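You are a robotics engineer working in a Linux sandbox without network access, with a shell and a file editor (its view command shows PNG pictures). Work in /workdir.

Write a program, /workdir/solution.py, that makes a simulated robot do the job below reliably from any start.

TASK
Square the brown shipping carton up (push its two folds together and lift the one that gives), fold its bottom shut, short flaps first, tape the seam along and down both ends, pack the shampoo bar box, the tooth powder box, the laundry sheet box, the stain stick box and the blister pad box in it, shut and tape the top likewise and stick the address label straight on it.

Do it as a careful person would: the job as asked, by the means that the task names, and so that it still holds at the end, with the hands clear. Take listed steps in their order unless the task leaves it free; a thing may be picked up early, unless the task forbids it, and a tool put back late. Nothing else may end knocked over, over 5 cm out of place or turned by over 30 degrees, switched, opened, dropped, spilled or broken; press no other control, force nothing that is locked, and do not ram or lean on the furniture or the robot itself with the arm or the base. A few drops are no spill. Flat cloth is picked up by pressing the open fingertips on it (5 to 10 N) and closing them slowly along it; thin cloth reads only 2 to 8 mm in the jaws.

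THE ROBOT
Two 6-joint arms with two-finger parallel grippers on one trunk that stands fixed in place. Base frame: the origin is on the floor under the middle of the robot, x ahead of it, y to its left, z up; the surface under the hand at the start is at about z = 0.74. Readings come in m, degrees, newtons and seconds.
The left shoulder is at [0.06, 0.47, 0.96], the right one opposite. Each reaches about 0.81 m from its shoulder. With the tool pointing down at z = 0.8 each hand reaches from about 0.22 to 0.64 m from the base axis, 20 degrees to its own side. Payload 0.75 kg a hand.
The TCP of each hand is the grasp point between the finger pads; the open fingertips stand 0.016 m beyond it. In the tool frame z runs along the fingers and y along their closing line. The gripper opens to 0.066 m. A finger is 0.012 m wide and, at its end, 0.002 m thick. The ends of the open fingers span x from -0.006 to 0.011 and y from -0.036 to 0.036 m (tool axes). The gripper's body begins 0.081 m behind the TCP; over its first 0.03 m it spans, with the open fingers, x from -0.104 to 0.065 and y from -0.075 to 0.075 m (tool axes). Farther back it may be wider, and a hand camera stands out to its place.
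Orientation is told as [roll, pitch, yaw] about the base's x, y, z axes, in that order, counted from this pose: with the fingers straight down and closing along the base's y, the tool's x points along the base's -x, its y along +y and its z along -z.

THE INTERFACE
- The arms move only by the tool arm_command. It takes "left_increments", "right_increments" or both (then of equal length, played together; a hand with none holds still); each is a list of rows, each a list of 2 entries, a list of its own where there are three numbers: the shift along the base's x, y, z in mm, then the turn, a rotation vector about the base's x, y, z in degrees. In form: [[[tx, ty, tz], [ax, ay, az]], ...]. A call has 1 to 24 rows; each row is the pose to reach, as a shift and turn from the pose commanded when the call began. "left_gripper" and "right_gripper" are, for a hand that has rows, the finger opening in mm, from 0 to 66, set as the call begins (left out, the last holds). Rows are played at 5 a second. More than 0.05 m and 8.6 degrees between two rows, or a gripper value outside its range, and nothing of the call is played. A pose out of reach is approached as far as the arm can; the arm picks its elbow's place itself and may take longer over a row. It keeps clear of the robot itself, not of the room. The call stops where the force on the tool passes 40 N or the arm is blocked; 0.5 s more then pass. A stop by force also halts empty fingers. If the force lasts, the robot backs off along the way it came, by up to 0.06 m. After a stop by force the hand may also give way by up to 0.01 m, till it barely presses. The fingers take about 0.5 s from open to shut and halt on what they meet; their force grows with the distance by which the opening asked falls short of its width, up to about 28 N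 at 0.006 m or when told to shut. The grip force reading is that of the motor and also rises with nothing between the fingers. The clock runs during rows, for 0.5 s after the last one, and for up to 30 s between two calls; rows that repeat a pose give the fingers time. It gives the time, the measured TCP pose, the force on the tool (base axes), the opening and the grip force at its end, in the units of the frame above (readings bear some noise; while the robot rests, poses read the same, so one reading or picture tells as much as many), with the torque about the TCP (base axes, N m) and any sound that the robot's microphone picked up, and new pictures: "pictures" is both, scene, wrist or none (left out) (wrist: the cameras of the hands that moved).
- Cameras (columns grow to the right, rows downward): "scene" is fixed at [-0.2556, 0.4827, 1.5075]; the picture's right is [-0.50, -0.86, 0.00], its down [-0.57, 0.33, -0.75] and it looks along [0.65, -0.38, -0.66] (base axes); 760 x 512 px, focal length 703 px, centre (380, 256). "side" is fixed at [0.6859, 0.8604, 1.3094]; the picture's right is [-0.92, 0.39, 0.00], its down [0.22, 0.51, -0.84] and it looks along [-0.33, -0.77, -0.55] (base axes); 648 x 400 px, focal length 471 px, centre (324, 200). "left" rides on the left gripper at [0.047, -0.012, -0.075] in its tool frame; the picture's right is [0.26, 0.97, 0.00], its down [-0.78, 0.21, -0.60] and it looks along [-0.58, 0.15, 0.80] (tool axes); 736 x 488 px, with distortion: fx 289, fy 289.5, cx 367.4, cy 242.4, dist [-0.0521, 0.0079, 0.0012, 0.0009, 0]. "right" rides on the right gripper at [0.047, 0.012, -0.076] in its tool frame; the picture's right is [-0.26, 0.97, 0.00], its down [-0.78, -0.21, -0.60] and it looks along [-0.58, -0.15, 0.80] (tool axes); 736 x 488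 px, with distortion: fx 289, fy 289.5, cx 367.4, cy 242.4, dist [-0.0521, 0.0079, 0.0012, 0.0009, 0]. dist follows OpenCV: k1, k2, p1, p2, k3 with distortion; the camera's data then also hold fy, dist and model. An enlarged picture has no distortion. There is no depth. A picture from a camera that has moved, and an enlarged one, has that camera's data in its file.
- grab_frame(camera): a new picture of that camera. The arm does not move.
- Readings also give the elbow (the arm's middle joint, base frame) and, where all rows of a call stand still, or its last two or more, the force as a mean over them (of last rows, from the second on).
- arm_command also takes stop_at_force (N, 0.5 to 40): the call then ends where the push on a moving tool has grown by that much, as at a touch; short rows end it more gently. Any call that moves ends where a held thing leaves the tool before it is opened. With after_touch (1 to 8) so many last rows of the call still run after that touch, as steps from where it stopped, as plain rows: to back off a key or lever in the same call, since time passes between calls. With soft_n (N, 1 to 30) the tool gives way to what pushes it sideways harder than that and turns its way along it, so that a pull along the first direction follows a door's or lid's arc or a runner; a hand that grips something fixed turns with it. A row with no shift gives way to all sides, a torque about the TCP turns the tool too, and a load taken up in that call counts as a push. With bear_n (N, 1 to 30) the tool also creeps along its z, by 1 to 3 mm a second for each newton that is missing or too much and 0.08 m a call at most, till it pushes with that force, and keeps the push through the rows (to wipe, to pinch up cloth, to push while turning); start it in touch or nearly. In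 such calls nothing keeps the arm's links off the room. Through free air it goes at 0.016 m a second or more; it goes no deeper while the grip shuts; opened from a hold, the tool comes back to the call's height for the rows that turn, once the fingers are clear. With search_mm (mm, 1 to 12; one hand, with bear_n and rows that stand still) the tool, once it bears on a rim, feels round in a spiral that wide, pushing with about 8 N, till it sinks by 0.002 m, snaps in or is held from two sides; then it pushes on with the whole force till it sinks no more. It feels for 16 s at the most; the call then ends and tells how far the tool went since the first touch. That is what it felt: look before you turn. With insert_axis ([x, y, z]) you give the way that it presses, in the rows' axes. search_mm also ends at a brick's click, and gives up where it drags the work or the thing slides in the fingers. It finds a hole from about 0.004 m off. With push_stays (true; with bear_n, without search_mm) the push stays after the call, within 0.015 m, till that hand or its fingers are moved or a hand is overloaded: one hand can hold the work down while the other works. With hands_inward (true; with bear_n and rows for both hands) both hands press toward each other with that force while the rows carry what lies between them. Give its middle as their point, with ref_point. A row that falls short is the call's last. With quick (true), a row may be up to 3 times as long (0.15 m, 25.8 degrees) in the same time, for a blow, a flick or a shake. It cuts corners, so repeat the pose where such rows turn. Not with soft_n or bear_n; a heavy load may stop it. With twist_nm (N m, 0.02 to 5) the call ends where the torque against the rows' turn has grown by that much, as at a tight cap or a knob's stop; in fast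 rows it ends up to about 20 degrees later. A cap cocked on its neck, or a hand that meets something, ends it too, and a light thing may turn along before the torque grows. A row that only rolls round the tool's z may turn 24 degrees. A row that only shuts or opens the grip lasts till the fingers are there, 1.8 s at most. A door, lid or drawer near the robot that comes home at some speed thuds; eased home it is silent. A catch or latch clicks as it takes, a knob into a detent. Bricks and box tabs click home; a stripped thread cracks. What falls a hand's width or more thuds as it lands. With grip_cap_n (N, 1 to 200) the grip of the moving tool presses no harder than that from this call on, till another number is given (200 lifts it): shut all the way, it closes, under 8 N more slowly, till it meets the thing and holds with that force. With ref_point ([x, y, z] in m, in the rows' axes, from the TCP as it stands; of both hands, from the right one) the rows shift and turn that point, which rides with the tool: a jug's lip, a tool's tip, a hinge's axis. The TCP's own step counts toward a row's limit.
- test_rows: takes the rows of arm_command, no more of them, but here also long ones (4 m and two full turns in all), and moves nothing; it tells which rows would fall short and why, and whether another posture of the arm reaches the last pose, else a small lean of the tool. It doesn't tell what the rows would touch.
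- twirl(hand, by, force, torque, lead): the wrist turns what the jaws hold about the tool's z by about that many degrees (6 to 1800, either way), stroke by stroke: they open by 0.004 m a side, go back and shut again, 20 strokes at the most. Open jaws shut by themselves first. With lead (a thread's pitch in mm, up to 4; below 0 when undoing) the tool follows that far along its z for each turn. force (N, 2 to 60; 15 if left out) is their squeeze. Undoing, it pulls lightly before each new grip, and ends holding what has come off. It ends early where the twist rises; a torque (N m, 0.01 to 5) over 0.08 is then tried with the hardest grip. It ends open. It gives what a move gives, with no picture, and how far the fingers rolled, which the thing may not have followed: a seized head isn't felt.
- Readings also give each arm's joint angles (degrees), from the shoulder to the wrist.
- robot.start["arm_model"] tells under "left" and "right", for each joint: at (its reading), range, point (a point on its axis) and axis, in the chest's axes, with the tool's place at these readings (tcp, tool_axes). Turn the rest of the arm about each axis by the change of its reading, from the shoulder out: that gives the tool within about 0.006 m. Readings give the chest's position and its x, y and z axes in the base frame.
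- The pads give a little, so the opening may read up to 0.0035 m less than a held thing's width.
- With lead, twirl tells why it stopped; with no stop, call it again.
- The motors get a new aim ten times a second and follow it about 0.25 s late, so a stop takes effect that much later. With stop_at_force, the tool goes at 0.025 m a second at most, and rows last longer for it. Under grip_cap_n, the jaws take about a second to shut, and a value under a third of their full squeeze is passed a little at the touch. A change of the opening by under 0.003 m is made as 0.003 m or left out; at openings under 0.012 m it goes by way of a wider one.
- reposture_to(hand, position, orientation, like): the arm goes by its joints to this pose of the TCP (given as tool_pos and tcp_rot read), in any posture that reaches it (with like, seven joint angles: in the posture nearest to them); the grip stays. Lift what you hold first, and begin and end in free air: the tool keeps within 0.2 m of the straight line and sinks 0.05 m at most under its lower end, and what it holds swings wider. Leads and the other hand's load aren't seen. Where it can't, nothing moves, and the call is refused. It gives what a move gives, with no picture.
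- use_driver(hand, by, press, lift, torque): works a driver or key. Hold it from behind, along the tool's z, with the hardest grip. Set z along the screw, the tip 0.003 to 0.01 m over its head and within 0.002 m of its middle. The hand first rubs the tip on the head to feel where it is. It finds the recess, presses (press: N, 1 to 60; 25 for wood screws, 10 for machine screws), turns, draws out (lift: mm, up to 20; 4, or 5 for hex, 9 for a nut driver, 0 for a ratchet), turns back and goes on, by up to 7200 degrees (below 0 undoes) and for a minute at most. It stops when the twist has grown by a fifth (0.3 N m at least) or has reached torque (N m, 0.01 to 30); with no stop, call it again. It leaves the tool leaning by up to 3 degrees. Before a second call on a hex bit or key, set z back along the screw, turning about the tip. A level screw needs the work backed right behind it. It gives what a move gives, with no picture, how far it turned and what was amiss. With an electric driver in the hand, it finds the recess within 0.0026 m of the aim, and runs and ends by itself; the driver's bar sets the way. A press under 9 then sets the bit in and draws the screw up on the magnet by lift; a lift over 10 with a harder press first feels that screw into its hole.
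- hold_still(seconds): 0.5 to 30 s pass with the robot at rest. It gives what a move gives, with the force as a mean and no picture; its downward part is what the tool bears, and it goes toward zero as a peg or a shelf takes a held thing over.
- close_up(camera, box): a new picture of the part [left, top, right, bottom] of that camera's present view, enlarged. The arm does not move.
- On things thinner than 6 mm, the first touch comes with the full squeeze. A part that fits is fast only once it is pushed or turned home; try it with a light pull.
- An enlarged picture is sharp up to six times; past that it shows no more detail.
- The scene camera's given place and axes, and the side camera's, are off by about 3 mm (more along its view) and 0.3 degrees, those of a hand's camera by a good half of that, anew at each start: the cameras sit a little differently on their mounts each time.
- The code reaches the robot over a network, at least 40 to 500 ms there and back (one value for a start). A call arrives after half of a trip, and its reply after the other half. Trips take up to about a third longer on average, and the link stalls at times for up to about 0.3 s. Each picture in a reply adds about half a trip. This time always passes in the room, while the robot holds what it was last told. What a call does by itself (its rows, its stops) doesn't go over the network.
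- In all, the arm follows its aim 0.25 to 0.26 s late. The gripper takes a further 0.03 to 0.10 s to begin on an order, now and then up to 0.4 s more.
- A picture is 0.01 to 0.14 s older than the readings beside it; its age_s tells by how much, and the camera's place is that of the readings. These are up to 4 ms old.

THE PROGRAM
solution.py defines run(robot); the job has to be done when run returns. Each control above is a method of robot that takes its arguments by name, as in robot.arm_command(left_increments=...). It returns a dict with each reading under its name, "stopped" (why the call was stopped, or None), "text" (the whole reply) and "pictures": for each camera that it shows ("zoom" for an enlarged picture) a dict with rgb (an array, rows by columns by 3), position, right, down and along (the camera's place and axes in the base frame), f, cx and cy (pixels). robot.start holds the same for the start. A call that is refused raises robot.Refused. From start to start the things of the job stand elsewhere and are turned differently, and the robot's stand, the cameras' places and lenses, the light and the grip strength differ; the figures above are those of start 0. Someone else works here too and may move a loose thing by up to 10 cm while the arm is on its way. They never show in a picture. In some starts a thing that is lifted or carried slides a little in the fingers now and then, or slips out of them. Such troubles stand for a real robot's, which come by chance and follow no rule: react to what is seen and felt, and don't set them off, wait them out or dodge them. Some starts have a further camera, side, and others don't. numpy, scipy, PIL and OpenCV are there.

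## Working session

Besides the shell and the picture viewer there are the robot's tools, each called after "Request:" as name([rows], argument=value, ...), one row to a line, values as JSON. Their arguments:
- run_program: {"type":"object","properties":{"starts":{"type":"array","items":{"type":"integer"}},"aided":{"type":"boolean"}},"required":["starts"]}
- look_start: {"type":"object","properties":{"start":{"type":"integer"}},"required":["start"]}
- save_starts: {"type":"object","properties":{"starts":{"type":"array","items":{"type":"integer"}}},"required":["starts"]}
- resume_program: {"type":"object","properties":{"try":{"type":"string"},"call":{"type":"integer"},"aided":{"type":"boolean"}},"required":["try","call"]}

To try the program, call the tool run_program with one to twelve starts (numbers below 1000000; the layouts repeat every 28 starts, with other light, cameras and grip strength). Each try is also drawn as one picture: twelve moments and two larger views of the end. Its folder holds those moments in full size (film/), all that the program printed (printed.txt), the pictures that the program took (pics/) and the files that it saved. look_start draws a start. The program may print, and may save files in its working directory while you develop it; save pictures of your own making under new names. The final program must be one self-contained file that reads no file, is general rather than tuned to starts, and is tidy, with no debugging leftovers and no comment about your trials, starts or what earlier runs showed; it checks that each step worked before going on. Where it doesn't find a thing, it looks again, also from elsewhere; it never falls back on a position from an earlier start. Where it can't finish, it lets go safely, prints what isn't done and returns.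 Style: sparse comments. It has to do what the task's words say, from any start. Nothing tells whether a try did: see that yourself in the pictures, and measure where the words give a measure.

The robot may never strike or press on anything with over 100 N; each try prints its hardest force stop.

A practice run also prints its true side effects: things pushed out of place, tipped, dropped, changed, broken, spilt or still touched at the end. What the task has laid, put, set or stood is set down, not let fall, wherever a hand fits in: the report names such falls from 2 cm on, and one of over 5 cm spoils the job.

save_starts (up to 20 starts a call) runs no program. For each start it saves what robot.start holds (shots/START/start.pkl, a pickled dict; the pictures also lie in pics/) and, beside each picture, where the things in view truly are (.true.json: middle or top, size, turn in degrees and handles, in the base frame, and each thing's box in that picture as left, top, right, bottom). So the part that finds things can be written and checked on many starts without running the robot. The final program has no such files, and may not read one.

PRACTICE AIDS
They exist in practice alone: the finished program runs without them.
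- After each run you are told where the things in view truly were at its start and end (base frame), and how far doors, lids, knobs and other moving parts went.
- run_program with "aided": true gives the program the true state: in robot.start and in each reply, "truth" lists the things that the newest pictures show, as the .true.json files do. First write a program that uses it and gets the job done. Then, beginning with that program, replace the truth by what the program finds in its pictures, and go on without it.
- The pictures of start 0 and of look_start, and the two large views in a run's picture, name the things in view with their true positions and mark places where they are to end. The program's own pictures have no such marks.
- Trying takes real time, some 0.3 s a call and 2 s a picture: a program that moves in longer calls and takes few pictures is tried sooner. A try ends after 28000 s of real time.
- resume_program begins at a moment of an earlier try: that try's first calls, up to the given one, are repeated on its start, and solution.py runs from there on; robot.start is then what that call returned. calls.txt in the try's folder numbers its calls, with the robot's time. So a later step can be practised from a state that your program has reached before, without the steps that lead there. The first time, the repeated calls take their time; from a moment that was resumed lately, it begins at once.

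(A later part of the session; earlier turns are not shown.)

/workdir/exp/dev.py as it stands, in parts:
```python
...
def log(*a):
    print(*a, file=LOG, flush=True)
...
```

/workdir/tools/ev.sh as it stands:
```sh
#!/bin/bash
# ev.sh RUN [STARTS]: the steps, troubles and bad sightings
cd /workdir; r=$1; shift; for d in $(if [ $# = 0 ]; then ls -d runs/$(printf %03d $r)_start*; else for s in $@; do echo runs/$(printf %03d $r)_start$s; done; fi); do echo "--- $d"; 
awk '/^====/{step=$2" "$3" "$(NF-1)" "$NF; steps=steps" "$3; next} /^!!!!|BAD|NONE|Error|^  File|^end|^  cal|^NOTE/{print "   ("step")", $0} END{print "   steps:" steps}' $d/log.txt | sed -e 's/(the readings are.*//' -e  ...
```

Request:
run_program(starts=[1,2,3,5,19,22], aided=true)

```text
start 1: the program ran to its end; ended at 92 s after 51 calls; force stops 0; side effects: none; picture: runs/062_start1/film.png
truly, at the start (base frame, m): brown shipping carton middle [0.322, -0.007, 0.742], turned -84.0 degrees; shampoo bar box middle [0.305, 0.198, 0.757], turned 100.0 degrees; brown shipping carton inside top [0.278, -0.011, 0.828], turned -84.0 degrees; tooth powder box middle [0.362, 0.366, 0.758], turned 18.0 degrees; laundry sheet box middle [0.509, 0.338, 0.755], turned 149.0 degrees; stain stick box middle [0.244, 0.333, 0.756], turned -129.0 degrees; blister pad box middle [0.556, 0.142, 0.753], turned -24.0 degrees; address label middle [0.599, -0.459, 0.815], turned -121.0 degrees; brown shipping carton left wall middle [0.319, 0.028, 0.749], turned to 2.0 degrees (shut 90.0, open 0.0); brown shipping carton front top flap middle [0.416, 0.003, 0.742], turned to 0.0 degrees (shut 90.0, open 0.0); brown shipping carton left top flap middle [0.408, 0.037, 0.749], turned to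 0.0 degrees (shut 90.0, open 0.0); brown shipping carton back wall middle [0.339, -0.176, 0.752], turned to 178.0 degrees (shut 90.0, open 0.0); brown shipping carton back top flap middle [0.433, -0.167, 0.752], turned to 0.0 degrees (shut 90.0, open 0.0); brown shipping carton front bottom flap middle [0.229, -0.016, 0.742], turned to 0.0 degrees (shut 90.0, open 0.0); brown shipping carton left bottom flap middle [0.229, 0.019, 0.749], turned to 0.0 degrees (shut 90.0, open 0.0); brown shipping carton back bottom flap middle [0.246, -0.185, 0.752], turned to 0.0 degrees (shut 90.0, open 0.0)
truly, at the end (base frame, m): brown shipping carton middle [0.322, -0.007, 0.742], turned -84.0 degrees; shampoo bar box middle [0.374, 0.207, 0.757], turned 99.0 degrees; brown shipping carton inside top [0.278, -0.011, 0.828], turned -84.0 degrees; tooth powder box middle [0.362, 0.366, 0.758], turned 18.0 degrees; laundry sheet box middle [0.509, 0.338, 0.755], turned 149.0 degrees; stain stick box middle [0.244, 0.333, 0.756], turned -129.0 degrees; blister pad box middle [0.556, 0.142, 0.753], turned -24.0 degrees; address label middle [0.599, -0.459, 0.815], turned -121.0 degrees; brown shipping carton left wall middle [0.319, 0.028, 0.749], turned to 2.0 degrees (shut 90.0, open 0.0); brown shipping carton left top flap middle [0.408, 0.037, 0.749], turned to 0.0 degrees (shut 90.0, open 0.0); brown shipping carton left bottom flap middle [0.229, 0.019, 0.749], turned to 0.0 degrees (shut 90.0, open 0.0); brown shipping carton front top flap middle [0.416, 0.003, 0.742], turned to 0.0 degrees (shut 90.0, open 0.0); brown shipping carton front bottom flap middle [0.229, -0.016, 0.742], turned to 0.0 degrees (shut 90.0, open 0.0); brown shipping carton back wall middle [0.339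, -0.176, 0.752], turned to 178.0 degrees (shut 90.0, open 0.0); brown shipping carton back top flap middle [0.433, -0.167, 0.752], turned to 0.0 degrees (shut 90.0, open 0.0); brown shipping carton back bottom flap middle [0.246, -0.185, 0.752], turned to 0.0 degrees (shut 90.0, open 0.0)
truly, parts that move: brown shipping carton left wall turns from 90 (shut) to 0 (open) degrees: 2 at the start, 2 to 2 on the way, 2 at the end; brown shipping carton front top flap turns from 90 (shut) to 0 (open) degrees: 0 at the start, 0 to 0 on the way, 0 at the end; brown shipping carton left top flap turns from 90 (shut) to 0 (open) degrees: 0 at the start, 0 to 0 on the way, 0 at the end; brown shipping carton back wall turns from 90 (shut) to 0 (open) degrees: 178 at the start, 178 to 178 on the way, 178 at the end; brown shipping carton back top flap turns from 90 (shut) to 0 (open) degrees: 0 at the start, 0 to 0 on the way, 0 at the end; brown shipping carton front bottom flap turns from 90 (shut) to 0 (open) degrees: 0 at the start, 0 to 0 on the way, 0 at the end; brown shipping carton left bottom flap turns from 90 (shut) to 0 (open) degrees: 0 at the start, 0 to 0 on the way, 0 at the end; brown shipping carton back bottom flap turns from 90 (shut) to 0 (open) degrees: 0 at the start, 0 to 0 on the way, 0 at the end
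Gave up: the shampoo bar box is not where it was. Not done: make room; square the carton up; stand it on end; fold the bottom's short flaps; bend the bottom's long flaps in; shut the bottom; tape the bottom's first half; turn the carton; tape the bottom's second half; lay the carton over; set it upright; pack the shampoo bar box; pack the tooth powder box; pack the blister pad box; pack the stain stick box; pack the laundry sheet box; fold the top's short flaps; bend the top's long flaps in; shut the top; tape the top's first half; turn the carton; tape the top's second half; stick the label on

start 2: the program ran to its end; ended at 62 s after 50 calls; force stops 0; side effects: none; picture: runs/062_start2/film.png
truly, at the start (base frame, m): brown shipping carton middle [0.353, 0.094, 0.742], turned -91.0 degrees; shampoo bar box middle [0.271, 0.509, 0.757], turned 117.0 degrees; brown shipping carton inside top [0.308, 0.095, 0.828], turned -91.0 degrees; tooth powder box middle [0.446, 0.499, 0.758], turned -16.0 degrees; laundry sheet box middle [0.392, 0.304, 0.755], turned -120.0 degrees; stain stick box middle [0.576, 0.132, 0.756], turned -32.0 degrees; blister pad box middle [0.544, 0.397, 0.753], turned -84.0 degrees; address label middle [0.475, -0.442, 0.815], turned -114.0 degrees; brown shipping carton back bottom flap middle [0.256, -0.073, 0.752], turned to 0.0 degrees (shut 90.0, open 0.0); brown shipping carton front bottom flap middle [0.259, 0.096, 0.742], turned to 0.0 degrees (shut 90.0, open 0.0); brown shipping carton back wall middle [0.349, -0.075, 0.752], turned to 178.0 degrees (shut 90.0, open 0.0); brown shipping carton left bottom flap middle [0.264, 0.131, 0.749], turned to 0.0 degrees (shut 90.0, open 0.0); brown shipping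 carton left wall middle [0.354, 0.13, 0.749], turned to 2.0 degrees (shut 90.0, open 0.0); brown shipping carton back top flap middle [0.443, -0.077, 0.752], turned to 0.0 degrees (shut 90.0, open 0.0); brown shipping carton front top flap middle [0.447, 0.092, 0.742], turned to 0.0 degrees (shut 90.0, open 0.0); brown shipping carton left top flap middle [0.444, 0.128, 0.749], turned to 0.0 degrees (shut 90.0, open 0.0)
truly, at the end (base frame, m): brown shipping carton middle [0.353, 0.094, 0.742], turned -91.0 degrees; shampoo bar box middle [0.271, 0.509, 0.757], turned 117.0 degrees; brown shipping carton inside top [0.308, 0.095, 0.828], turned -91.0 degrees; tooth powder box middle [0.446, 0.499, 0.758], turned -16.0 degrees; laundry sheet box middle [0.455, 0.279, 0.755], turned -113.0 degrees; stain stick box middle [0.576, 0.132, 0.756], turned -32.0 degrees; blister pad box middle [0.544, 0.397, 0.753], turned -84.0 degrees; address label middle [0.475, -0.442, 0.815], turned -114.0 degrees; brown shipping carton left wall middle [0.354, 0.13, 0.749], turned to 2.0 degrees (shut 90.0, open 0.0); brown shipping carton left top flap middle [0.444, 0.128, 0.749], turned to 0.0 degrees (shut 90.0, open 0.0); brown shipping carton left bottom flap middle [0.264, 0.131, 0.749], turned to 0.0 degrees (shut 90.0, open 0.0); brown shipping carton front top flap middle [0.447, 0.092, 0.742], turned to 0.0 degrees (shut 90.0, open 0.0); brown shipping carton front bottom flap middle [0.259, 0.096, 0.742], turned to 0.0 degrees (shut 90.0, open 0.0); brown shipping carton back wall middle [0.349, -0.075, 0.752], turned to 178.0 degrees (shut 90.0, open 0.0); brown shipping carton back top flap middle [0.443, -0.077, 0.752], turned to 0.0 degrees (shut 90.0, open 0.0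); label feeder middle [0.498, -0.453, 0.777], turned -114.0 degrees
truly, parts that move: brown shipping carton back bottom flap turns from 90 (shut) to 0 (open) degrees: 0 at the start, 0 to 0 on the way, 0 at the end; brown shipping carton front bottom flap turns from 90 (shut) to 0 (open) degrees: 0 at the start, 0 to 0 on the way, 0 at the end; brown shipping carton back wall turns from 90 (shut) to 0 (open) degrees: 178 at the start, 178 to 178 on the way, 178 at the end; brown shipping carton left bottom flap turns from 90 (shut) to 0 (open) degrees: 0 at the start, 0 to 0 on the way, 0 at the end; brown shipping carton left wall turns from 90 (shut) to 0 (open) degrees: 2 at the start, 2 to 2 on the way, 2 at the end; brown shipping carton back top flap turns from 90 (shut) to 0 (open) degrees: 0 at the start, 0 to 0 on the way, 0 at the end; brown shipping carton front top flap turns from 90 (shut) to 0 (open) degrees: 0 at the start, 0 to 0 on the way, 0 at the end; brown shipping carton left top flap turns from 90 (shut) to 0 (open) degrees: 0 at the start, 0 to 0 on the way, 0 at the end
Gave up: the laundry sheet box is not where it was. Not done: make room; square the carton up; stand it on end; fold the bottom's short flaps; bend the bottom's long flaps in; shut the bottom; tape the bottom's first half; turn the carton; tape the bottom's second half; lay the carton over; set it upright; pack the shampoo bar box; pack the tooth powder box; pack the blister pad box; pack the stain stick box; pack the laundry sheet box; fold the top's short flaps; bend the top's long flaps in; shut the top; tape the top's first half; turn the carton; tape the top's second half; stick the label on

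start 3: the program ran to its end; ended at 110 s after 82 calls; force stops 0; side effects: none; picture: runs/062_start3/film.png
truly, at the start (base frame, m): brown shipping carton middle [0.453, 0.055, 0.742], turned -90.0 degrees; shampoo bar box middle [0.35, 0.233, 0.757], turned -109.0 degrees; brown shipping carton inside top [0.408, 0.055, 0.828], turned -90.0 degrees; tooth powder box middle [0.528, 0.409, 0.758], turned -146.0 degrees; laundry sheet box middle [0.355, 0.424, 0.755], turned -60.0 degrees; stain stick box middle [0.682, 0.288, 0.756], turned -68.0 degrees; blister pad box middle [0.678, 0.176, 0.753], turned -123.0 degrees; address label middle [0.563, -0.48, 0.815], turned -90.0 degrees; brown shipping carton back bottom flap middle [0.359, -0.115, 0.752], turned to 0.0 degrees (shut 90.0, open 0.0); brown shipping carton back wall middle [0.453, -0.115, 0.752], turned to 178.0 degrees (shut 90.0, open 0.0); brown shipping carton front bottom flap middle [0.359, 0.055, 0.742], turned to 0.0 degrees (shut 90.0, open 0.0); brown shipping carton left bottom flap middle [0.363, 0.09, 0.749], turned to 0.0 degrees (shut 90.0, open 0.0); brown shipping carton left wall middle [0.453, 0.09, 0.749], turned to 2.0 degrees (shut 90.0, open 0.0); brown shipping carton back top flap middle [0.547, -0.115, 0.752], turned to 0.0 degrees (shut 90.0, open 0.0); brown shipping carton front top flap middle [0.547, 0.055, 0.742], turned to 0.0 degrees (shut 90.0, open 0.0); brown shipping carton left top flap middle [0.543, 0.09, 0.749], turned to 0.0 degrees (shut 90.0, open 0.0)
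truly, at the end (base frame, m): brown shipping carton middle [0.453, 0.055, 0.742], turned -90.0 degrees; shampoo bar box middle [0.473, 0.526, 0.757], turned -173.0 degrees; brown shipping carton inside top [0.408, 0.055, 0.828], turned -90.0 degrees; tooth powder box middle [0.528, 0.409, 0.758], turned -146.0 degrees; laundry sheet box middle [0.355, 0.424, 0.755], turned -60.0 degrees; stain stick box middle [0.457, 0.306, 0.756], turned -26.0 degrees; blister pad box middle [0.695, 0.092, 0.753], turned -171.0 degrees; address label middle [0.563, -0.48, 0.815], turned -90.0 degrees; brown shipping carton left top flap middle [0.543, 0.09, 0.749], turned to 0.0 degrees (shut 90.0, open 0.0); brown shipping carton front top flap middle [0.547, 0.055, 0.742], turned to 0.0 degrees (shut 90.0, open 0.0); brown shipping carton left wall middle [0.453, 0.09, 0.749], turned to 2.0 degrees (shut 90.0, open 0.0); carton leaflet middle [0.877, -0.05, 0.873], turned -90.0 degrees; brown shipping carton back top flap middle [0.547, -0.115, 0.752], turned to 0.0 degrees (shut 90.0, open 0.0); brown shipping carton right top flap middle [0.543, -0.15, 0.745], turned to -0.0 degrees (shut 90.0, open 0.0); brown shipping carton left bottom flap middle [0.363, 0.09, 0.749], turned to 0.0 degrees (shut 90.0, open 0.0); brown shipping carton front bottom flap middle [0.359, 0.055, 0.742], turned to 0.0 degrees (shut 90.0, open 0.0)
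truly, parts that move: brown shipping carton back bottom flap turns from 90 (shut) to 0 (open) degrees: 0 at the start, 0 to 0 on the way, 0 at the end; brown shipping carton back wall turns from 90 (shut) to 0 (open) degrees: 178 at the start, 178 to 178 on the way, 178 at the end; brown shipping carton front bottom flap turns from 90 (shut) to 0 (open) degrees: 0 at the start, 0 to 0 on the way, 0 at the end; brown shipping carton left bottom flap turns from 90 (shut) to 0 (open) degrees: 0 at the start, 0 to 0 on the way, 0 at the end; brown shipping carton left wall turns from 90 (shut) to 0 (open) degrees: 2 at the start, 2 to 2 on the way, 2 at the end; brown shipping carton back top flap turns from 90 (shut) to 0 (open) degrees: 0 at the start, 0 to 0 on the way, 0 at the end; brown shipping carton front top flap turns from 90 (shut) to 0 (open) degrees: 0 at the start, 0 to 0 on the way, 0 at the end; brown shipping carton left top flap turns from 90 (shut) to 0 (open) degrees: 0 at the start, 0 to 0 on the way, 0 at the end
Gave up: the arms were stopped: out of reach. Not done: make room; square the carton up; stand it on end; fold the bottom's short flaps; bend the bottom's long flaps in; shut the bottom; tape the bottom's first half; turn the carton; tape the bottom's second half; lay the carton over; set it upright; pack the shampoo bar box; pack the tooth powder box; pack the blister pad box; pack the stain stick box; pack the laundry sheet box; fold the top's short flaps; bend the top's long flaps in; shut the top; tape the top's first half; turn the carton; tape the top's second half; stick the label on

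start 5: the program ran to its end; ended at 618 s after 401 calls; force stops 0; side effects: none; picture: runs/062_start5/film.png
truly, at the start (base frame, m): brown shipping carton middle [0.361, 0.037, 0.742], turned -93.0 degrees; shampoo bar box middle [0.392, 0.432, 0.757], turned -22.0 degrees; brown shipping carton inside top [0.316, 0.04, 0.828], turned -93.0 degrees; tooth powder box middle [0.272, 0.453, 0.758], turned 14.0 degrees; laundry sheet box middle [0.365, 0.311, 0.755], turned 123.0 degrees; stain stick box middle [0.636, 0.083, 0.756], turned 31.0 degrees; blister pad box middle [0.552, 0.203, 0.753], turned -8.0 degrees; address label middle [0.627, -0.489, 0.815], turned -102.0 degrees; brown shipping carton left wall middle [0.363, 0.072, 0.749], turned to 2.0 degrees (shut 90.0, open 0.0); brown shipping carton left top flap middle [0.452, 0.067, 0.749], turned to 0.0 degrees (shut 90.0, open 0.0); brown shipping carton left bottom flap middle [0.273, 0.077, 0.749], turned to 0.0 degrees (shut 90.0, open 0.0); brown shipping carton back bottom flap middle [0.257, -0.127, 0.752], turned to 0.0 degrees (shut 90.0, open 0.0); brown shipping carton back wall middle [0.351, -0.132, 0.752], turned to 178.0 degrees (shut 90.0, open 0.0); brown shipping carton front top flap middle [0.454, 0.032, 0.742], turned to 0.0 degrees (shut 90.0, open 0.0); brown shipping carton front bottom flap middle [0.267, 0.043, 0.742], turned to 0.0 degrees (shut 90.0, open 0.0); brown shipping carton back top flap middle [0.444, -0.138, 0.752], turned to 0.0 degrees (shut 90.0, open 0.0)
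truly, at the end (base frame, m): brown shipping carton middle [0.295, 0.016, 0.792], turned 91.0 degrees; shampoo bar box middle [0.418, -0.022, 0.764], turned 91.0 degrees; tooth powder box middle [0.344, -0.042, 0.765], turned 88.0 degrees; laundry sheet box middle [0.365, 0.311, 0.755], turned 123.0 degrees; stain stick box middle [0.637, 0.084, 0.756], turned 20.0 degrees; blister pad box middle [0.417, 0.084, 0.76], turned 90.0 degrees; address label middle [0.627, -0.489, 0.815], turned -102.0 degrees; brown shipping carton left top flap middle [0.384, -0.105, 0.882], turned to 1.4 degrees (shut 90.0, open 0.0); brown shipping carton right top flap middle [0.379, 0.137, 0.882], turned to 1.5 degrees (shut 90.0, open 0.0); red tape gun middle [0.404, -0.325, 0.769], turned 11.0 degrees; brown shipping carton left wall middle [0.384, -0.106, 0.792], turned to 91.3 degrees (shut 90.0, open 0.0); brown shipping carton front top flap middle [0.294, 0.016, 0.886], turned to -0.8 degrees (shut 90.0, open 0.0); brown shipping carton right wall middle [0.379, 0.138, 0.792], turned to 91.3 degrees (shut 90.0, open 0.0); brown shipping carton left bottom flap middle [0.384, -0.063, 0.746], turned to 89.9 degrees (shut 90.0, open 0.0); brown shipping carton back top flap middle [0.467, 0.016, 0.886], turned to 1.1 degrees (shut 90.0, open 0.0); brown shipping carton back wall middle [0.468, 0.016, 0.792], turned to 88.7 degrees (shut 90.0, open 0.0)
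truly, parts that move: brown shipping carton left wall turns from 90 (shut) to 0 (open) degrees: 2 at the start, 2 to 135 on the way, 91.3 at the end; brown shipping carton left top flap turns from 90 (shut) to 0 (open) degrees: 0 at the start, 0 to 5.5 on the way, 1.4 at the end; brown shipping carton left bottom flap turns from 90 (shut) to 0 (open) degrees: 0 at the start, 0 to 103.5 on the way, 89.9 at the end; brown shipping carton back bottom flap turns from 90 (shut) to 0 (open) degrees: 0 at the start, -9 to 90.3 on the way, 90.2 at the end; brown shipping carton back wall turns from 90 (shut) to 0 (open) degrees: 178 at the start, 45 to 178 on the way, 88.7 at the end; brown shipping carton front top flap turns from 90 (shut) to 0 (open) degrees: 0 at the start, -0.8 to 3.8 on the way, -0.8 at the end; brown shipping carton front bottom flap turns from 90 (shut) to 0 (open) degrees: 0 at the start, -3.8 to 90.3 on the way, 90.2 at the end; brown shipping carton back top flap turns from 90 (shut) to 0 (open) degrees: 0 at the start, -1.8 to 1.1 on the way, 1.1 at the end
CRASH

start 19: the program ran to its end; ended at 69 s after 53 calls; force stops 0; side effects: none; picture: runs/062_start19/film.png
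truly, at the start (base frame, m): brown shipping carton middle [0.498, 0.195, 0.742], turned -87.0 degrees; shampoo bar box middle [0.444, 0.383, 0.757], turned -67.0 degrees; brown shipping carton inside top [0.453, 0.193, 0.828], turned -87.0 degrees; tooth powder box middle [0.46, 0.587, 0.758], turned -41.0 degrees; laundry sheet box middle [0.705, 0.459, 0.755], turned 101.0 degrees; stain stick box middle [0.706, 0.176, 0.756], turned -135.0 degrees; blister pad box middle [0.592, 0.396, 0.753], turned -60.0 degrees; address label middle [0.536, -0.395, 0.815], turned -77.0 degrees; brown shipping carton back bottom flap middle [0.412, 0.021, 0.752], turned to 0.0 degrees (shut 90.0, open 0.0); brown shipping carton left bottom flap middle [0.406, 0.226, 0.749], turned to 0.0 degrees (shut 90.0, open 0.0); brown shipping carton left wall middle [0.496, 0.23, 0.749], turned to 2.0 degrees (shut 90.0, open 0.0); brown shipping carton front bottom flap middle [0.404, 0.19, 0.742], turned to 0.0 degrees (shut 90.0, open 0.0); brown shipping carton back wall middle [0.506, 0.025, 0.752], turned to 178.0 degrees (shut 90.0, open 0.0); brown shipping carton left top flap middle [0.586, 0.234, 0.749], turned to 0.0 degrees (shut 90.0, open 0.0); brown shipping carton front top flap middle [0.591, 0.2, 0.742], turned to 0.0 degrees (shut 90.0, open 0.0); brown shipping carton back top flap middle [0.6, 0.03, 0.752], turned to 0.0 degrees (shut 90.0, open 0.0)
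truly, at the end (base frame, m): brown shipping carton middle [0.498, 0.195, 0.742], turned -87.0 degrees; shampoo bar box middle [0.444, 0.383, 0.757], turned -67.0 degrees; brown shipping carton inside top [0.453, 0.193, 0.828], turned -87.0 degrees; tooth powder box middle [0.46, 0.587, 0.758], turned -41.0 degrees; laundry sheet box middle [0.682, 0.397, 0.755], turned 101.0 degrees; stain stick box middle [0.706, 0.176, 0.756], turned -135.0 degrees; blister pad box middle [0.592, 0.396, 0.753], turned -60.0 degrees; address label middle [0.536, -0.395, 0.815], turned -77.0 degrees; brown shipping carton left top flap middle [0.586, 0.234, 0.749], turned to 0.0 degrees (shut 90.0, open 0.0); brown shipping carton front top flap middle [0.591, 0.2, 0.742], turned to 0.0 degrees (shut 90.0, open 0.0); brown shipping carton left wall middle [0.496, 0.23, 0.749], turned to 2.0 degrees (shut 90.0, open 0.0); brown shipping carton left bottom flap middle [0.406, 0.226, 0.749], turned to 0.0 degrees (shut 90.0, open 0.0); label feeder middle [0.561, -0.389, 0.777], turned -77.0 degrees; brown shipping carton front bottom flap middle [0.404, 0.19, 0.742], turned to 0.0 degrees (shut 90.0, open 0.0)
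truly, parts that move: brown shipping carton back bottom flap turns from 90 (shut) to 0 (open) degrees: 0 at the start, 0 to 0 on the way, 0 at the end; brown shipping carton left bottom flap turns from 90 (shut) to 0 (open) degrees: 0 at the start, 0 to 0 on the way, 0 at the end; brown shipping carton left wall turns from 90 (shut) to 0 (open) degrees: 2 at the start, 2 to 2 on the way, 2 at the end; brown shipping carton front bottom flap turns from 90 (shut) to 0 (open) degrees: 0 at the start, 0 to 0 on the way, 0 at the end; brown shipping carton back wall turns from 90 (shut) to 0 (open) degrees: 178 at the start, 178 to 178 on the way, 178 at the end; brown shipping carton left top flap turns from 90 (shut) to 0 (open) degrees: 0 at the start, 0 to 0 on the way, 0 at the end; brown shipping carton front top flap turns from 90 (shut) to 0 (open) degrees: 0 at the start, 0 to 0 on the way, 0 at the end; brown shipping carton back top flap turns from 90 (shut) to 0 (open) degrees: 0 at the start, 0 to 0 on the way, 0 at the end
Gave up: the laundry sheet box is not where it was. Not done: make room; square the carton up; stand it on end; fold the bottom's short flaps; bend the bottom's long flaps in; shut the bottom; tape the bottom's first half; turn the carton; tape the bottom's second half; lay the carton over; set it upright; pack the shampoo bar box; pack the tooth powder box; pack the blister pad box; pack the stain stick box; pack the laundry sheet box; fold the top's short flaps; bend the top's long flaps in; shut the top; tape the top's first half; turn the carton; tape the top's second half; stick the label on

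start 22: the program ran to its end; ended at 98 s after 64 calls; force stops 0; side effects: none; picture: runs/062_start22/film.png
truly, at the start (base frame, m): brown shipping carton middle [0.402, 0.041, 0.742], turned -86.0 degrees; shampoo bar box middle [0.338, 0.303, 0.757], turned 49.0 degrees; brown shipping carton inside top [0.358, 0.038, 0.828], turned -86.0 degrees; tooth powder box middle [0.333, 0.446, 0.758], turned 85.0 degrees; laundry sheet box middle [0.433, 0.28, 0.755], turned -88.0 degrees; stain stick box middle [0.668, 0.173, 0.756], turned 108.0 degrees; blister pad box middle [0.568, 0.31, 0.753], turned -175.0 degrees; address label middle [0.563, -0.48, 0.815], turned -90.0 degrees; brown shipping carton back bottom flap middle [0.319, -0.134, 0.752], turned to 0.0 degrees (shut 90.0, open 0.0); brown shipping carton front bottom flap middle [0.309, 0.035, 0.742], turned to 0.0 degrees (shut 90.0, open 0.0); brown shipping carton right bottom flap middle [0.326, -0.169, 0.745], turned to -0.0 degrees (shut 90.0, open 0.0); brown shipping carton left bottom flap middle [0.31, 0.07, 0.749], turned to 0.0 degrees (shut 90.0, open 0.0); brown shipping carton back wall middle [0.413, -0.128, 0.752], turned to 178.0 degrees (shut 90.0, open 0.0); brown shipping carton left wall middle [0.4, 0.076, 0.749], turned to 2.0 degrees (shut 90.0, open 0.0); brown shipping carton right wall middle [0.415, -0.164, 0.745], turned to 2.0 degrees (shut 90.0, open 0.0); brown shipping carton left top flap middle [0.49, 0.082, 0.749], turned to 0.0 degrees (shut 90.0, open 0.0)
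truly, at the end (base frame, m): brown shipping carton middle [0.402, 0.041, 0.742], turned -86.0 degrees; shampoo bar box middle [0.338, 0.303, 0.757], turned 49.0 degrees; brown shipping carton inside top [0.358, 0.038, 0.828], turned -86.0 degrees; tooth powder box middle [0.333, 0.446, 0.758], turned 85.0 degrees; laundry sheet box middle [0.476, 0.48, 0.755], turned -178.0 degrees; stain stick box middle [0.738, 0.215, 0.756], turned 105.0 degrees; blister pad box middle [0.568, 0.31, 0.753], turned -175.0 degrees; address label middle [0.563, -0.48, 0.815], turned -90.0 degrees; brown shipping carton left top flap middle [0.49, 0.082, 0.749], turned to 0.0 degrees (shut 90.0, open 0.0); brown shipping carton front top flap middle [0.496, 0.047, 0.742], turned to 0.0 degrees (shut 90.0, open 0.0); brown shipping carton left wall middle [0.4, 0.076, 0.749], turned to 2.0 degrees (shut 90.0, open 0.0); brown shipping carton left bottom flap middle [0.31, 0.07, 0.749], turned to 0.0 degrees (shut 90.0, open 0.0); brown shipping carton front bottom flap middle [0.309, 0.035, 0.742], turned to 0.0 degrees (shut 90.0, open 0.0); brown shipping carton back top flap middle [0.507, -0.123, 0.752], turned to 0.0 degrees (shut 90.0, open 0.0); carton leaflet middle [0.877, -0.05, 0.873], turned -90.0 degrees; brown shipping carton right top flap middle [0.505, -0.158, 0.745], turned to -0.0 degrees (shut 90.0, open 0.0)
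truly, parts that move: brown shipping carton back bottom flap turns from 90 (shut) to 0 (open) degrees: 0 at the start, 0 to 0 on the way, 0 at the end; brown shipping carton front bottom flap turns from 90 (shut) to 0 (open) degrees: 0 at the start, 0 to 0 on the way, 0 at the end; brown shipping carton right bottom flap turns from 90 (shut) to 0 (open) degrees: -0 at the start, -0 to -0 on the way, -0 at the end; brown shipping carton left bottom flap turns from 90 (shut) to 0 (open) degrees: 0 at the start, 0 to 0 on the way, 0 at the end; brown shipping carton back wall turns from 90 (shut) to 0 (open) degrees: 178 at the start, 178 to 178 on the way, 178 at the end; brown shipping carton left wall turns from 90 (shut) to 0 (open) degrees: 2 at the start, 2 to 2 on the way, 2 at the end; brown shipping carton right wall turns from 90 (shut) to 0 (open) degrees: 2 at the start, 2 to 2 on the way, 2 at the end; brown shipping carton left top flap turns from 90 (shut) to 0 (open) degrees: 0 at the start, 0 to 0 on the way, 0 at the end
Gave up: the stain stick box is not where it was. Not done: make room; square the carton up; stand it on end; fold the bottom's short flaps; bend the bottom's long flaps in; shut the bottom; tape the bottom's first half; turn the carton; tape the bottom's second half; lay the carton over; set it upright; pack the shampoo bar box; pack the tooth powder box; pack the blister pad box; pack the stain stick box; pack the laundry sheet box; fold the top's short flaps; bend the top's long flaps in; shut the top; tape the top's first half; turn the carton; tape the top's second half; stick the label on
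```

```bash
cd /workdir; tools/ev.sh 62; grep -E '^====' runs/062_start5/log.txt | awk '{print $3, $(NF-1), $NF}' | tr '\n' ';'; tail -22 runs/062_start3/log.txt | head -14 | sed -e 's/ r=\[[^]]*\]//g' -e 's/# f=[^ ]* c=[0-9]* C=[^/]*[^ ]*//' | cut -c1-330
```

```text
--- runs/062_start1
   ([0] 0 t=0 rt=0)   cal [-6.5 0.7 0.0] -0.1 share 0.50 [[-0.6 -0.1 -0.2 1.2 2.6 -0.0] [0.0 -0.6 0.1 0.4 0.8 -1.3]]
   ([24] 2 t=38 rt=119) !!!! [30] make room: the jaws missed the shampoo bar box
   ([35] 2 t=67 rt=190) !!!! [38] make room: the shampoo bar box is not where it was
   ([43] 2 t=79 rt=225) !!!! [46] make room: the shampoo bar box is not where it was
   ([43] 2 t=79 rt=225) end 51 91.5 261.31137323379517
   steps: 0 1 2 2 2
--- runs/062_start19
   ([0] 0 t=0 rt=0)   cal [-3.5 2.3 0.0] -0.0 share 0.70 [[-0.1 -0.4 -0.1 0.1 0.7 -0.5] [-0.1 -1.0 0.3 0.9 -0.6 -0.3]]
   ([25] 2 t=28 rt=88) !!!! [32] make room: the jaws missed the laundry sheet box
   ([37] 2 t=52 rt=145)   see laundry sheet [678 399 755]/-79 err [-27.3 19.1 0.0]/-89.5 BAD 0.2s
   ([37] 2 t=52 rt=145) !!!! [40] make room: the laundry sheet box is not where it was
   ([45] 2 t=61 rt=169)   see laundry sheet [678 399 755]/-79 err [-27.2 18.9 0.0]/-89.3 BAD 0.2s
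   ([45] 2 t=61 rt=169) !!!! [48] make room: the laundry sheet box is not where it was
   ([45] 2 t=61 rt=169) end 53 68.7 193.89393544197083
   steps: 0 1 2 2 2
--- runs/062_start2
   ([0] 0 t=0 rt=0)   cal [1.7 1.0 0.0] -0.5 share 0.49 [[-1.0 -0.4 0.3 3.2 -1.9 1.6] [1.4 -0.4 -0.2 -3.4 -0.8 2.1]]
   ([24] 2 t=24 rt=84) !!!! [29] make room: the jaws missed the laundry sheet box
   ([34] 2 t=45 rt=137) !!!! [37] make room: the laundry sheet box is not where it was
   ([42] 2 t=54 rt=164) !!!! [45] make room: the laundry sheet box is not where it was
   ([42] 2 t=54 rt=164) end 50 62.1 190.17243671417236
   steps: 0 1 2 2 2
--- runs/062_start22
   ([0] 0 t=0 rt=0)   cal [1.3 2.5 0.0] -0.4 share 0.63 [[1.1 -0.3 0.1 -2.8 -1.6 1.7] [-0.0 -0.4 -0.4 0.9 -0.8 5.2]]
   ([25] 2 t=29 rt=99) !!!! [43] make room: the jaws missed the stain stick box
   ([48] 2 t=79 rt=229) !!!! [51] make room: the stain stick box is not where it was
   ([56] 2 t=88 rt=258) !!!! [59] make room: the stain stick box is not where it was
   ([56] 2 t=88 rt=258) end 64 97.9 286.829270362854
   steps: 0 1 2 2 2
--- runs/062_start3
   ([0] 0 t=0 rt=0)   cal [-1.2 -4.3 0.0] -0.6 share 0.69 [[1.2 -0.5 -0.1 -1.2 -1.5 6.3] [-0.9 -0.7 -0.2 0.4 1.5 0.6]]
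   ([16] 1 t=14 rt=58)   see find_label [562 -484 815]/0  NONE 0.3s
   ([16] 1 t=14 rt=58)   see laundry sheet [354 420 755]/-60 err [-13.1 31.5 35.0]/-88.2 BAD 0.3s
   ([25] 2 t=24 rt=89) !!!! [61] make room: the arms were stopped: out of reach
   ([66] 2 t=93 rt=287) !!!! [69] make room: the arms were stopped: out of reach
   ([74] 2 t=102 rt=309) !!!! [77] make room: the arms were stopped: out of reach
   ([74] 2 t=102 rt=309) end 82 110.2 331.3648087978363
   steps: 0 1 2 2 2
--- runs/062_start5
   ([0] 0 t=0 rt=0)   cal [-1.3 -1.5 0.0] -0.3 share 0.59 [[-0.3 -0.5 -0.2 2.4 -0.8 1.9] [-2.1 -1.1 0.4 5.1 0.8 2.2]]
   ([25] 2 t=26 rt=94) !!!! [44] make room: the arms were stopped: stopped in row 3 (left hand): the held thing left the tool
   ([49] 2 t=73 rt=222)   see blister pad [551 201 753]/172  NONE 0.2s
   ([164] 8 t=265 rt=862)   see find_gun [404 -328 769]/11  NONE 0.7s
   ([234] 10 t=373 rt=1298)   see find_gun [404 -326 769]/11  NONE 0.7s
   ([397] 16 t=614 rt=2136)   File "solution.py" line 1942 in run
   ([397] 16 t=614 rt=2136)   File "solution.py" line 1759 in work
   ([397] 16 t=614 rt=2136)   File "solution.py" line 1949 in attempt
   ([397] 16 t=614 rt=2136)   File "solution.py" line 1831 in f
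   ([397] 16 t=614 rt=2136)   File "solution.py" line 1668 in pack
   ([397] 16 t=614 rt=2136) KeyError: 'stain stick'
   ([397] 16 t=614 rt=2136) end 401 618.1 2148.7889926433563
   steps: 0 1 2 2 3 4 5 6 7 8 9 10 11 12 13 14 15 16
0 t=0 rt=0;1 t=16 rt=63;2 t=26 rt=94;2 t=73 rt=222;3 t=104 rt=315;4 t=168 rt=543;5 t=193 rt=621;6 t=217 rt=693;7 t=246 rt=794;8 t=265 rt=862;9 t=341 rt=1190;10 t=373 rt=1298;11 t=454 rt=1635;12 t=477 rt=1716;13 t=499 rt=1788;14 t=544 rt=1910;15 t=582 rt=2031;16 t=614 rt=2136;[61] nudge:12  | l [710 148 763] d=[-0.0 -0.0 -0.0] F=[-16 7 4] w=0.0 q=[25 70 40 5 26 -11]  || left hand out of reach approached as far as the arm can: row 5 (row 5: joint 2 at its end (1 is at the shoulder); short by 0.005 m and 0.0 degrees)
!!!! [61] make room: the arms were stopped: out of reach
[64] back_off:2  | l [709 147 761] d=[-0.7 -1.2 -1.5] F=[4 -1 2] w=0.0 q=[25 70 40 6 26 -12] | r [463 -424 1030] d=[0.4 -0.0 -0.1] F=[-2 -1 2] w=65.9 q=[8 9 84 -1 85 7] 
[65] back_off:3  | l [708 147 759] d=[-1.8 -1.7 -3.5] F=[-11 6 4] w=60.5 q=[25 70 40 6 26 -12] | r [463 -423 1028] d=[1.0 0.8 -2.2] F=[-6 -2 -3] w=60.1 q=[8 10 84 -1 85 7] 
[66] back_off:4  | l [675 164 888] d=[-3.5 -1.1 -9.9] F=[13 -5 -3] w=60.5 q=[25 48 60 5 30 -11] | r [460 -422 1177] d=[-2.3 2.0 -3.0] F=[-10 -1 -8] w=60.1 q=[8 17 45 -1 117 7] 
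==== [66] 2 make room t=93 rt=287
[67] nudge:10  | l [699 186 862] d=[3.3 6.6 10.2] F=[-12 4 2] w=0.0 q=[22 52 56 10 28 -18] 
[68] nudge:11  | l [700 187 771] d=[3.7 6.7 9.4] F=[-12 4 5] w=0.0 q=[22 62 56 13 19 -21] 
[69] nudge:12  | l [713 147 771] d=[-0.0 -0.0 -0.0] F=[-16 9 4] w=0.0 q=[25 70 38 5 28 -12]  || left hand out of reach approached as far as the arm can: row 6 (row 6: joint 2 at its end (1 is at the shoulder); short by 0.007 m and 0.0 degrees)
!!!! [69] make room: the arms were stopped: out of reach
[72] back_off:2  | l [711 145 768] d=[-1.6 -1.6 -3.1] F=[-8 3 3] w=0.0 q=[25 70 39 5 27 -12] | r [461 -422 1175] d=[1.0 0.1 -2.1] F=[-8 -1 -5] w=60.1 q=[8 17 45 -1 118 7] 
[73] back_off:3  | l [711 145 766] d=[-2.4 -1.6 -5.0] F=[-11 4 4] w=60.1 q=[25 70 39 5 27 -11] | r [461 -421 1175] d=[1.1 0.2 -2.0] F=[-7 -1 -5] w=60.1 q=[8 17 45 -1 118 7] 
[74] back_off:4  | l [695 152 784] d=[-0.0 -0.0 -0.0] F=[16 -8 -6] w=60.1 q=[25 63 50 7 23 -13] | r [463 -422 1197] d=[-0.0 -0.0 -0.0] F=[-11 -1 -12] w=60.1 q=[8 22 32 -2 125 7]  || right hand out of reach approached as far as the arm can: row 2 (row 2: joint 5 at its end (1 is at the shoulder); short by 0.005 m and 0.0 degrees)
==== [74] 2 make room t=102 rt=309
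```

```bash
cd /workdir; cat > tools/st.sh <<'E'
#!/bin/bash
# st.sh RUN START STEP [width] [sed]: the log of a step
cd /workdir; awk -v k=$3 '/^====/{on=($3==k)} on' runs/$(printf %03d $1)_start$2/log.txt | sed -e 's/stopped in row \([0-9]* (.\).*measured one/STOP \1/' -e 's/ r=\[[^]]*\]//g' -e 's/ q=\[[^]]*\]//g' -e 's/  */ /g' -e "${5:-s/# f=[^ ]* c=[0-9]* C=[^/]*[^ ]*//}" | cut -c1-${4:-200}
E
chmod +x tools/st.sh; tools/st.sh 62 5 8 | sed -e 's/ w=2[0-9.]*//' -e 's/| r //'; tools/st.sh 62 5 10 | grep -E 'see|draw|put_gun' | sed -e 's/ w=2[0-9.]*//' -e 's/| r .*held/held/'
```

```text
==== [164] 8 tape the bottom's first half t=265 rt=862
[165] see_gun:1 [307 -347 985] d=[1.9 0.2 -3.7] F=[0 -2 2] w=65.9 
 see find_gun [404, -328, 769]/11 NONE 0.7s
[169] take_gun:5 [337 -358 858] d=[1.6 2.0 -2.7] F=[-5 -2 2] w=59.8 
[170] take_gun:6 [337 -359 824] d=[2.2 1.2 -1.9] F=[1 1 3] w=59.8 
[171] take_gun:7 [335 -359 824] d=[-0.2 1.1 -1.4] F=[6 3 -4] w=59.8 
[172] take_gun:8 [336 -360 780] d=[0.5 0.6 -1.1] F=[2 0 3] w=59.8 
[173] take_gun:9 [336 -360 780] d=[0.7 0.5 -1.3] F=[0 1 4] 
[174] take_gun:14 [486 -331 965] d=[-2.0 0.0 -5.0] F=[-8 -3 -6]  held=[-42 16 77]/32/1 roller=[349 275 -122]
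[175] take_gun:16 [457 -335 1045] d=[-1.5 1.4 -5.3] F=[3 0 -7]  held=[-26 15 85]/18/1 roller=[359 208 -77]
[176] draw_tape:12 [378 -255 1169] d=[0.3 -0.1 -4.1] F=[11 1 0]  held=[-24 18 79]/18/1 roller=[98 43 86]
[177] see_grip:3 [378 -255 1169] d=[0.1 0.0 -4.1] F=[9 1 0]  held=[-25 17 79]/18/1 roller=[98 43 86]
 see held [-21, 20, 86]/18/0 true [-25, 17, 79]/18/1 roller err [-6, 5, -3] 0.3s
[181] draw_tape:14 [381 -167 1112] d=[0.4 -0.4 -2.9] F=[1 0 -1]  held=[-23 18 81]/18/1 roller=[5 3 25]
[182] draw_tape:15 [381 -167 1112] d=[1.0 -0.0 -2.5] F=[2 1 -9]  held=[-22 18 80]/17/1 roller=[6 2 26]
[183] draw_tape:17 [381 -165 1092] d=[0.3 2.0 5.0] F=[0 0 5]  held=[-21 16 81]/17/2 roller=[-2 2 10] || heard: rip
[184] draw_tape:20 [381 -165 1092] d=[0.3 2.0 4.8] F=[1 -1 7]  held=[-21 16 81]/17/2 roller=[-2 2 10]
[185] draw_tape:22 [381 -183 1089] d=[-0.2 3.7 2.7] F=[8 4 2]  held=[-22 17 81]/18/3 roller=[14 1 10] || heard: rip
[186] draw_tape:22 [382 -203 1090] d=[-0.8 3.9 2.9] F=[8 5 4]  held=[-22 16 80]/17/4 roller=[35 1 10] || heard: rip
[187] draw_tape:22 [383 -222 1089] d=[-0.2 4.2 2.2] F=[8 3 3]  held=[-23 17 80]/18/4 roller=[53 2 11] || heard: rip
[188] draw_tape:22 [384 -242 1089] d=[-0.5 4.0 2.1] F=[9 3 3]  held=[-23 17 80]/17/3 roller=[75 2 9] || heard: rip
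[189] draw_tape:22 [385 -262 1089] d=[-0.4 4.0 2.2] F=[8 3 2]  held=[-22 16 79]/18/3 roller=[96 2 8] || heard: rip
[190] draw_tape:22 [386 -282 1088] d=[-0.4 4.5 1.3] F=[8 3 2]  held=[-23 17 79]/18/4 roller=[114 5 10] || heard: rip
[191] draw_tape:23 [387 -287 1111] d=[0.0 1.5 -3.4] F=[3 1 -9]  held=[-24 17 80]/18/2 roller=[126 3 25]
[192] draw_tape:24 [391 -345 1001] d=[1.0 1.8 -3.4] F=[10 -1 -8]  held=[-23 16 80]/17/1 roller=[138 2 -11]
[193] draw_tape:26 [390 -342 1003] d=[0.1 4.9 -2.3] F=[6 -6 -6]  held=[-24 17 80]/17/1 roller=[135 2 -9] || heard: rip
[194] draw_tape:31 [392 -342 984] d=[2.0 3.4 -1.1] F=[1 -6 0]  held=[-23 16 81]/17/-1 roller=[136 3 -31] || heard: rip
[195] draw_tape:31 [392 -341 963] d=[2.3 3.7 -1.4] F=[1 -6 0]  held=[-23 16 81]/17/0 roller=[135 3 -50] || heard: rip
[196] draw_tape:32 [393 -363 963] d=[1.5 2.6 -2.3] F=[-7 2 -2]  held=[-22 13 82]/17/-1 roller=[158 0 -57]
[197] draw_tape:33 [392 -365 1119] d=[1.0 2.4 -3.6] F=[2 0 -8]  held=[-23 14 80]/17/-1 roller=[192 1 48] || heard: snap
[198] leave_seam:1 | l [372 89 947] d=[2.9 -0.3 1.8] F=[0 0 -3] w=50.0  held=[-23 14 79]/17/-0 roller=[191 1 50]
[199] leave_seam:2 | l [371 89 1025] d=[2.0 -0.9 0.3] F=[2 -1 -4] w=50.0  held=[-23 13 80]/17/-1 roller=[193 1 49]
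[200] put_gun:2 [464 -334 1052] d=[0.5 1.3 -2.6] F=[0 0 0]  held=[-23 12 86]/16/-1 roller=[371 170 -93]
[201] see_grip:3 [464 -335 1051] d=[0.7 1.1 -3.4] F=[-1 0 -2]  held=[-24 13 86]/17/-1 roller=[372 172 -94]
 see held [-17, 14, 88]/14/-3 true [-23, 13, 86]/16/-1 roller err [-13, -8, -2] 0.3s
[205] put_gun:5 [488 -324 986] d=[0.7 0.9 -2.4] F=[0 0 0]  held=[-24 14 86]/16/-0 roller=[360 200 -157]
[206] put_gun:6 [487 -325 985] d=[-0.2 0.2 -3.6] F=[12 5 -3]  held=[-24 13 86]/16/-0 roller=[363 201 -157]
[207] put_gun:8 [487 -324 970] d=[0.3 0.9 -3.1] F=[1 0 0]  held=[-22 14 87]/16/-1 roller=[362 199 -174]
[208] put_gun:9 [339 -354 811] d=[2.3 0.8 -1.3] F=[2 0 2]  held=[-72 16 30]/75/1 roller=[361 173 -162]
[209] put_gun:11 [334 -355 781] d=[3.0 0.6 -0.8] F=[2 0 8]  held=[-73 16 20]/84/1 roller=[360 169 -163]
[210] put_gun:12 [332 -355 779] d=[1.6 0.4 -2.0] F=[1 1 3] w=59.6  held=[-74 16 18]/84/1 roller=[360 169 -163]
[211] put_gun:14 [331 -354 856] d=[0.0 1.9 -4.2] F=[1 0 -5] w=59.6 
[212] see_carton:2 | l [307 284 1091] d=[2.4 -1.6 4.4] F=[6 -1 1] w=65.9 [304 -273 1084] d=[-0.4 1.4 -3.0] F=[2 1 -4] w=65.7 
 see find_carton [365, 5, 876]/-87 err [0.0, 1.9, 0.8]/0.0 corner 92(91) flaps [89, 90, 90, 90]([90, 90, 90, 90]) 0.2s
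[238] see_gun:1 | r [305 -347 985] d=[0.9 0.3 -4.2] F=[6 4 2] w=65.7 
 see find_gun [404, -326, 769]/11 NONE 0.7s
[249] draw_tape:12 held=[-24 18 79]/17/2 roller=[97 41 84]
[250] see_grip:3 held=[-23 17 79]/17/1 roller=[97 40 84]
 see held [-20, 20, 87]/17/0 true [-23, 17, 79]/17/1 roller err [-5, 5, -4] 0.3s
[254] draw_tape:14 held=[-22 19 81]/18/2 roller=[5 3 24]
[255] draw_tape:15 held=[-21 18 81]/17/1 roller=[4 4 26]
[256] draw_tape:17 held=[-21 16 81]/17/3 roller=[0 6 10] || heard: rip
[257] draw_tape:20 held=[-21 16 81]/17/3 roller=[0 6 10]
[258] draw_tape:20 held=[-21 18 80]/17/4 roller=[14 5 11]
[259] draw_tape:22 held=[-21 18 80]/16/4 roller=[34 4 11] || heard: rip
[260] draw_tape:22 held=[-21 17 80]/17/4 roller=[54 3 10] || heard: rip
[261] draw_tape:22 held=[-21 18 80]/17/4 roller=[74 4 10] || heard: rip
[262] draw_tape:22 held=[-21 18 79]/17/5 roller=[93 4 11] || heard: rip
[263] draw_tape:22 held=[-21 18 80]/17/5 roller=[112 4 10] || heard: rip
[264] draw_tape:23 held=[-21 16 80]/16/1 roller=[129 0 21]
[265] draw_tape:24 held=[-21 15 81]/16/1 roller=[140 -2 -13]
[266] draw_tape:26 held=[-22 17 81]/17/1 roller=[136 1 -11] || heard: rip
[267] draw_tape:31 held=[-22 16 82]/16/0 roller=[135 0 -31] || heard: rip
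[268] draw_tape:31 held=[-21 16 82]/16/-0 roller=[136 2 -53] || heard: rip
[269] draw_tape:32 held=[-20 14 82]/15/-1 roller=[159 -4 -58]
[270] draw_tape:33 held=[-22 13 81]/16/-0 roller=[193 1 46] || heard: snap
[273] put_gun:2 held=[-23 13 86]/16/-1 roller=[367 169 -94]
[274] see_grip:3 held=[-23 13 86]/16/-1 roller=[366 168 -94]
 see held [-16, 14, 88]/13/-4 true [-23, 13, 87]/15/-1 roller err [-13, -9, -2] 0.3s
[278] put_gun:5 held=[-22 14 86]/15/-0 roller=[355 194 -158]
[279] put_gun:6 held=[-22 13 86]/15/-0 roller=[359 196 -157]
[280] put_gun:8 held=[-22 14 87]/15/-0 roller=[358 196 -174]
[281] put_gun:9 held=[-71 16 31]/76/2 roller=[355 170 -162]
[282] put_gun:11 held=[-72 15 20]/84/1 roller=[357 164 -163]
[283] put_gun:12 held=[-75 14 17]/84/1 roller=[357 164 -163]
[284] put_gun:14 | r [330 -354 856] d=[0.1 1.6 -4.2] F=[0 0 -5] w=59.6 
[285] see_carton:2 | l [312 280 1092] d=[3.0 -1.7 4.6] F=[5 -2 2] w=65.9 | r [309 -278 1082] d=[0.2 1.0 -5.3] F=[0 1 -4] w=65.7 
 see find_carton [367, 0, 876]/-87 err [0.0, 1.6, 0.8]/0.1 corner 92(91) flaps [90, 90, 89, 90]([90, 90, 90, 90]) 0.1s
```

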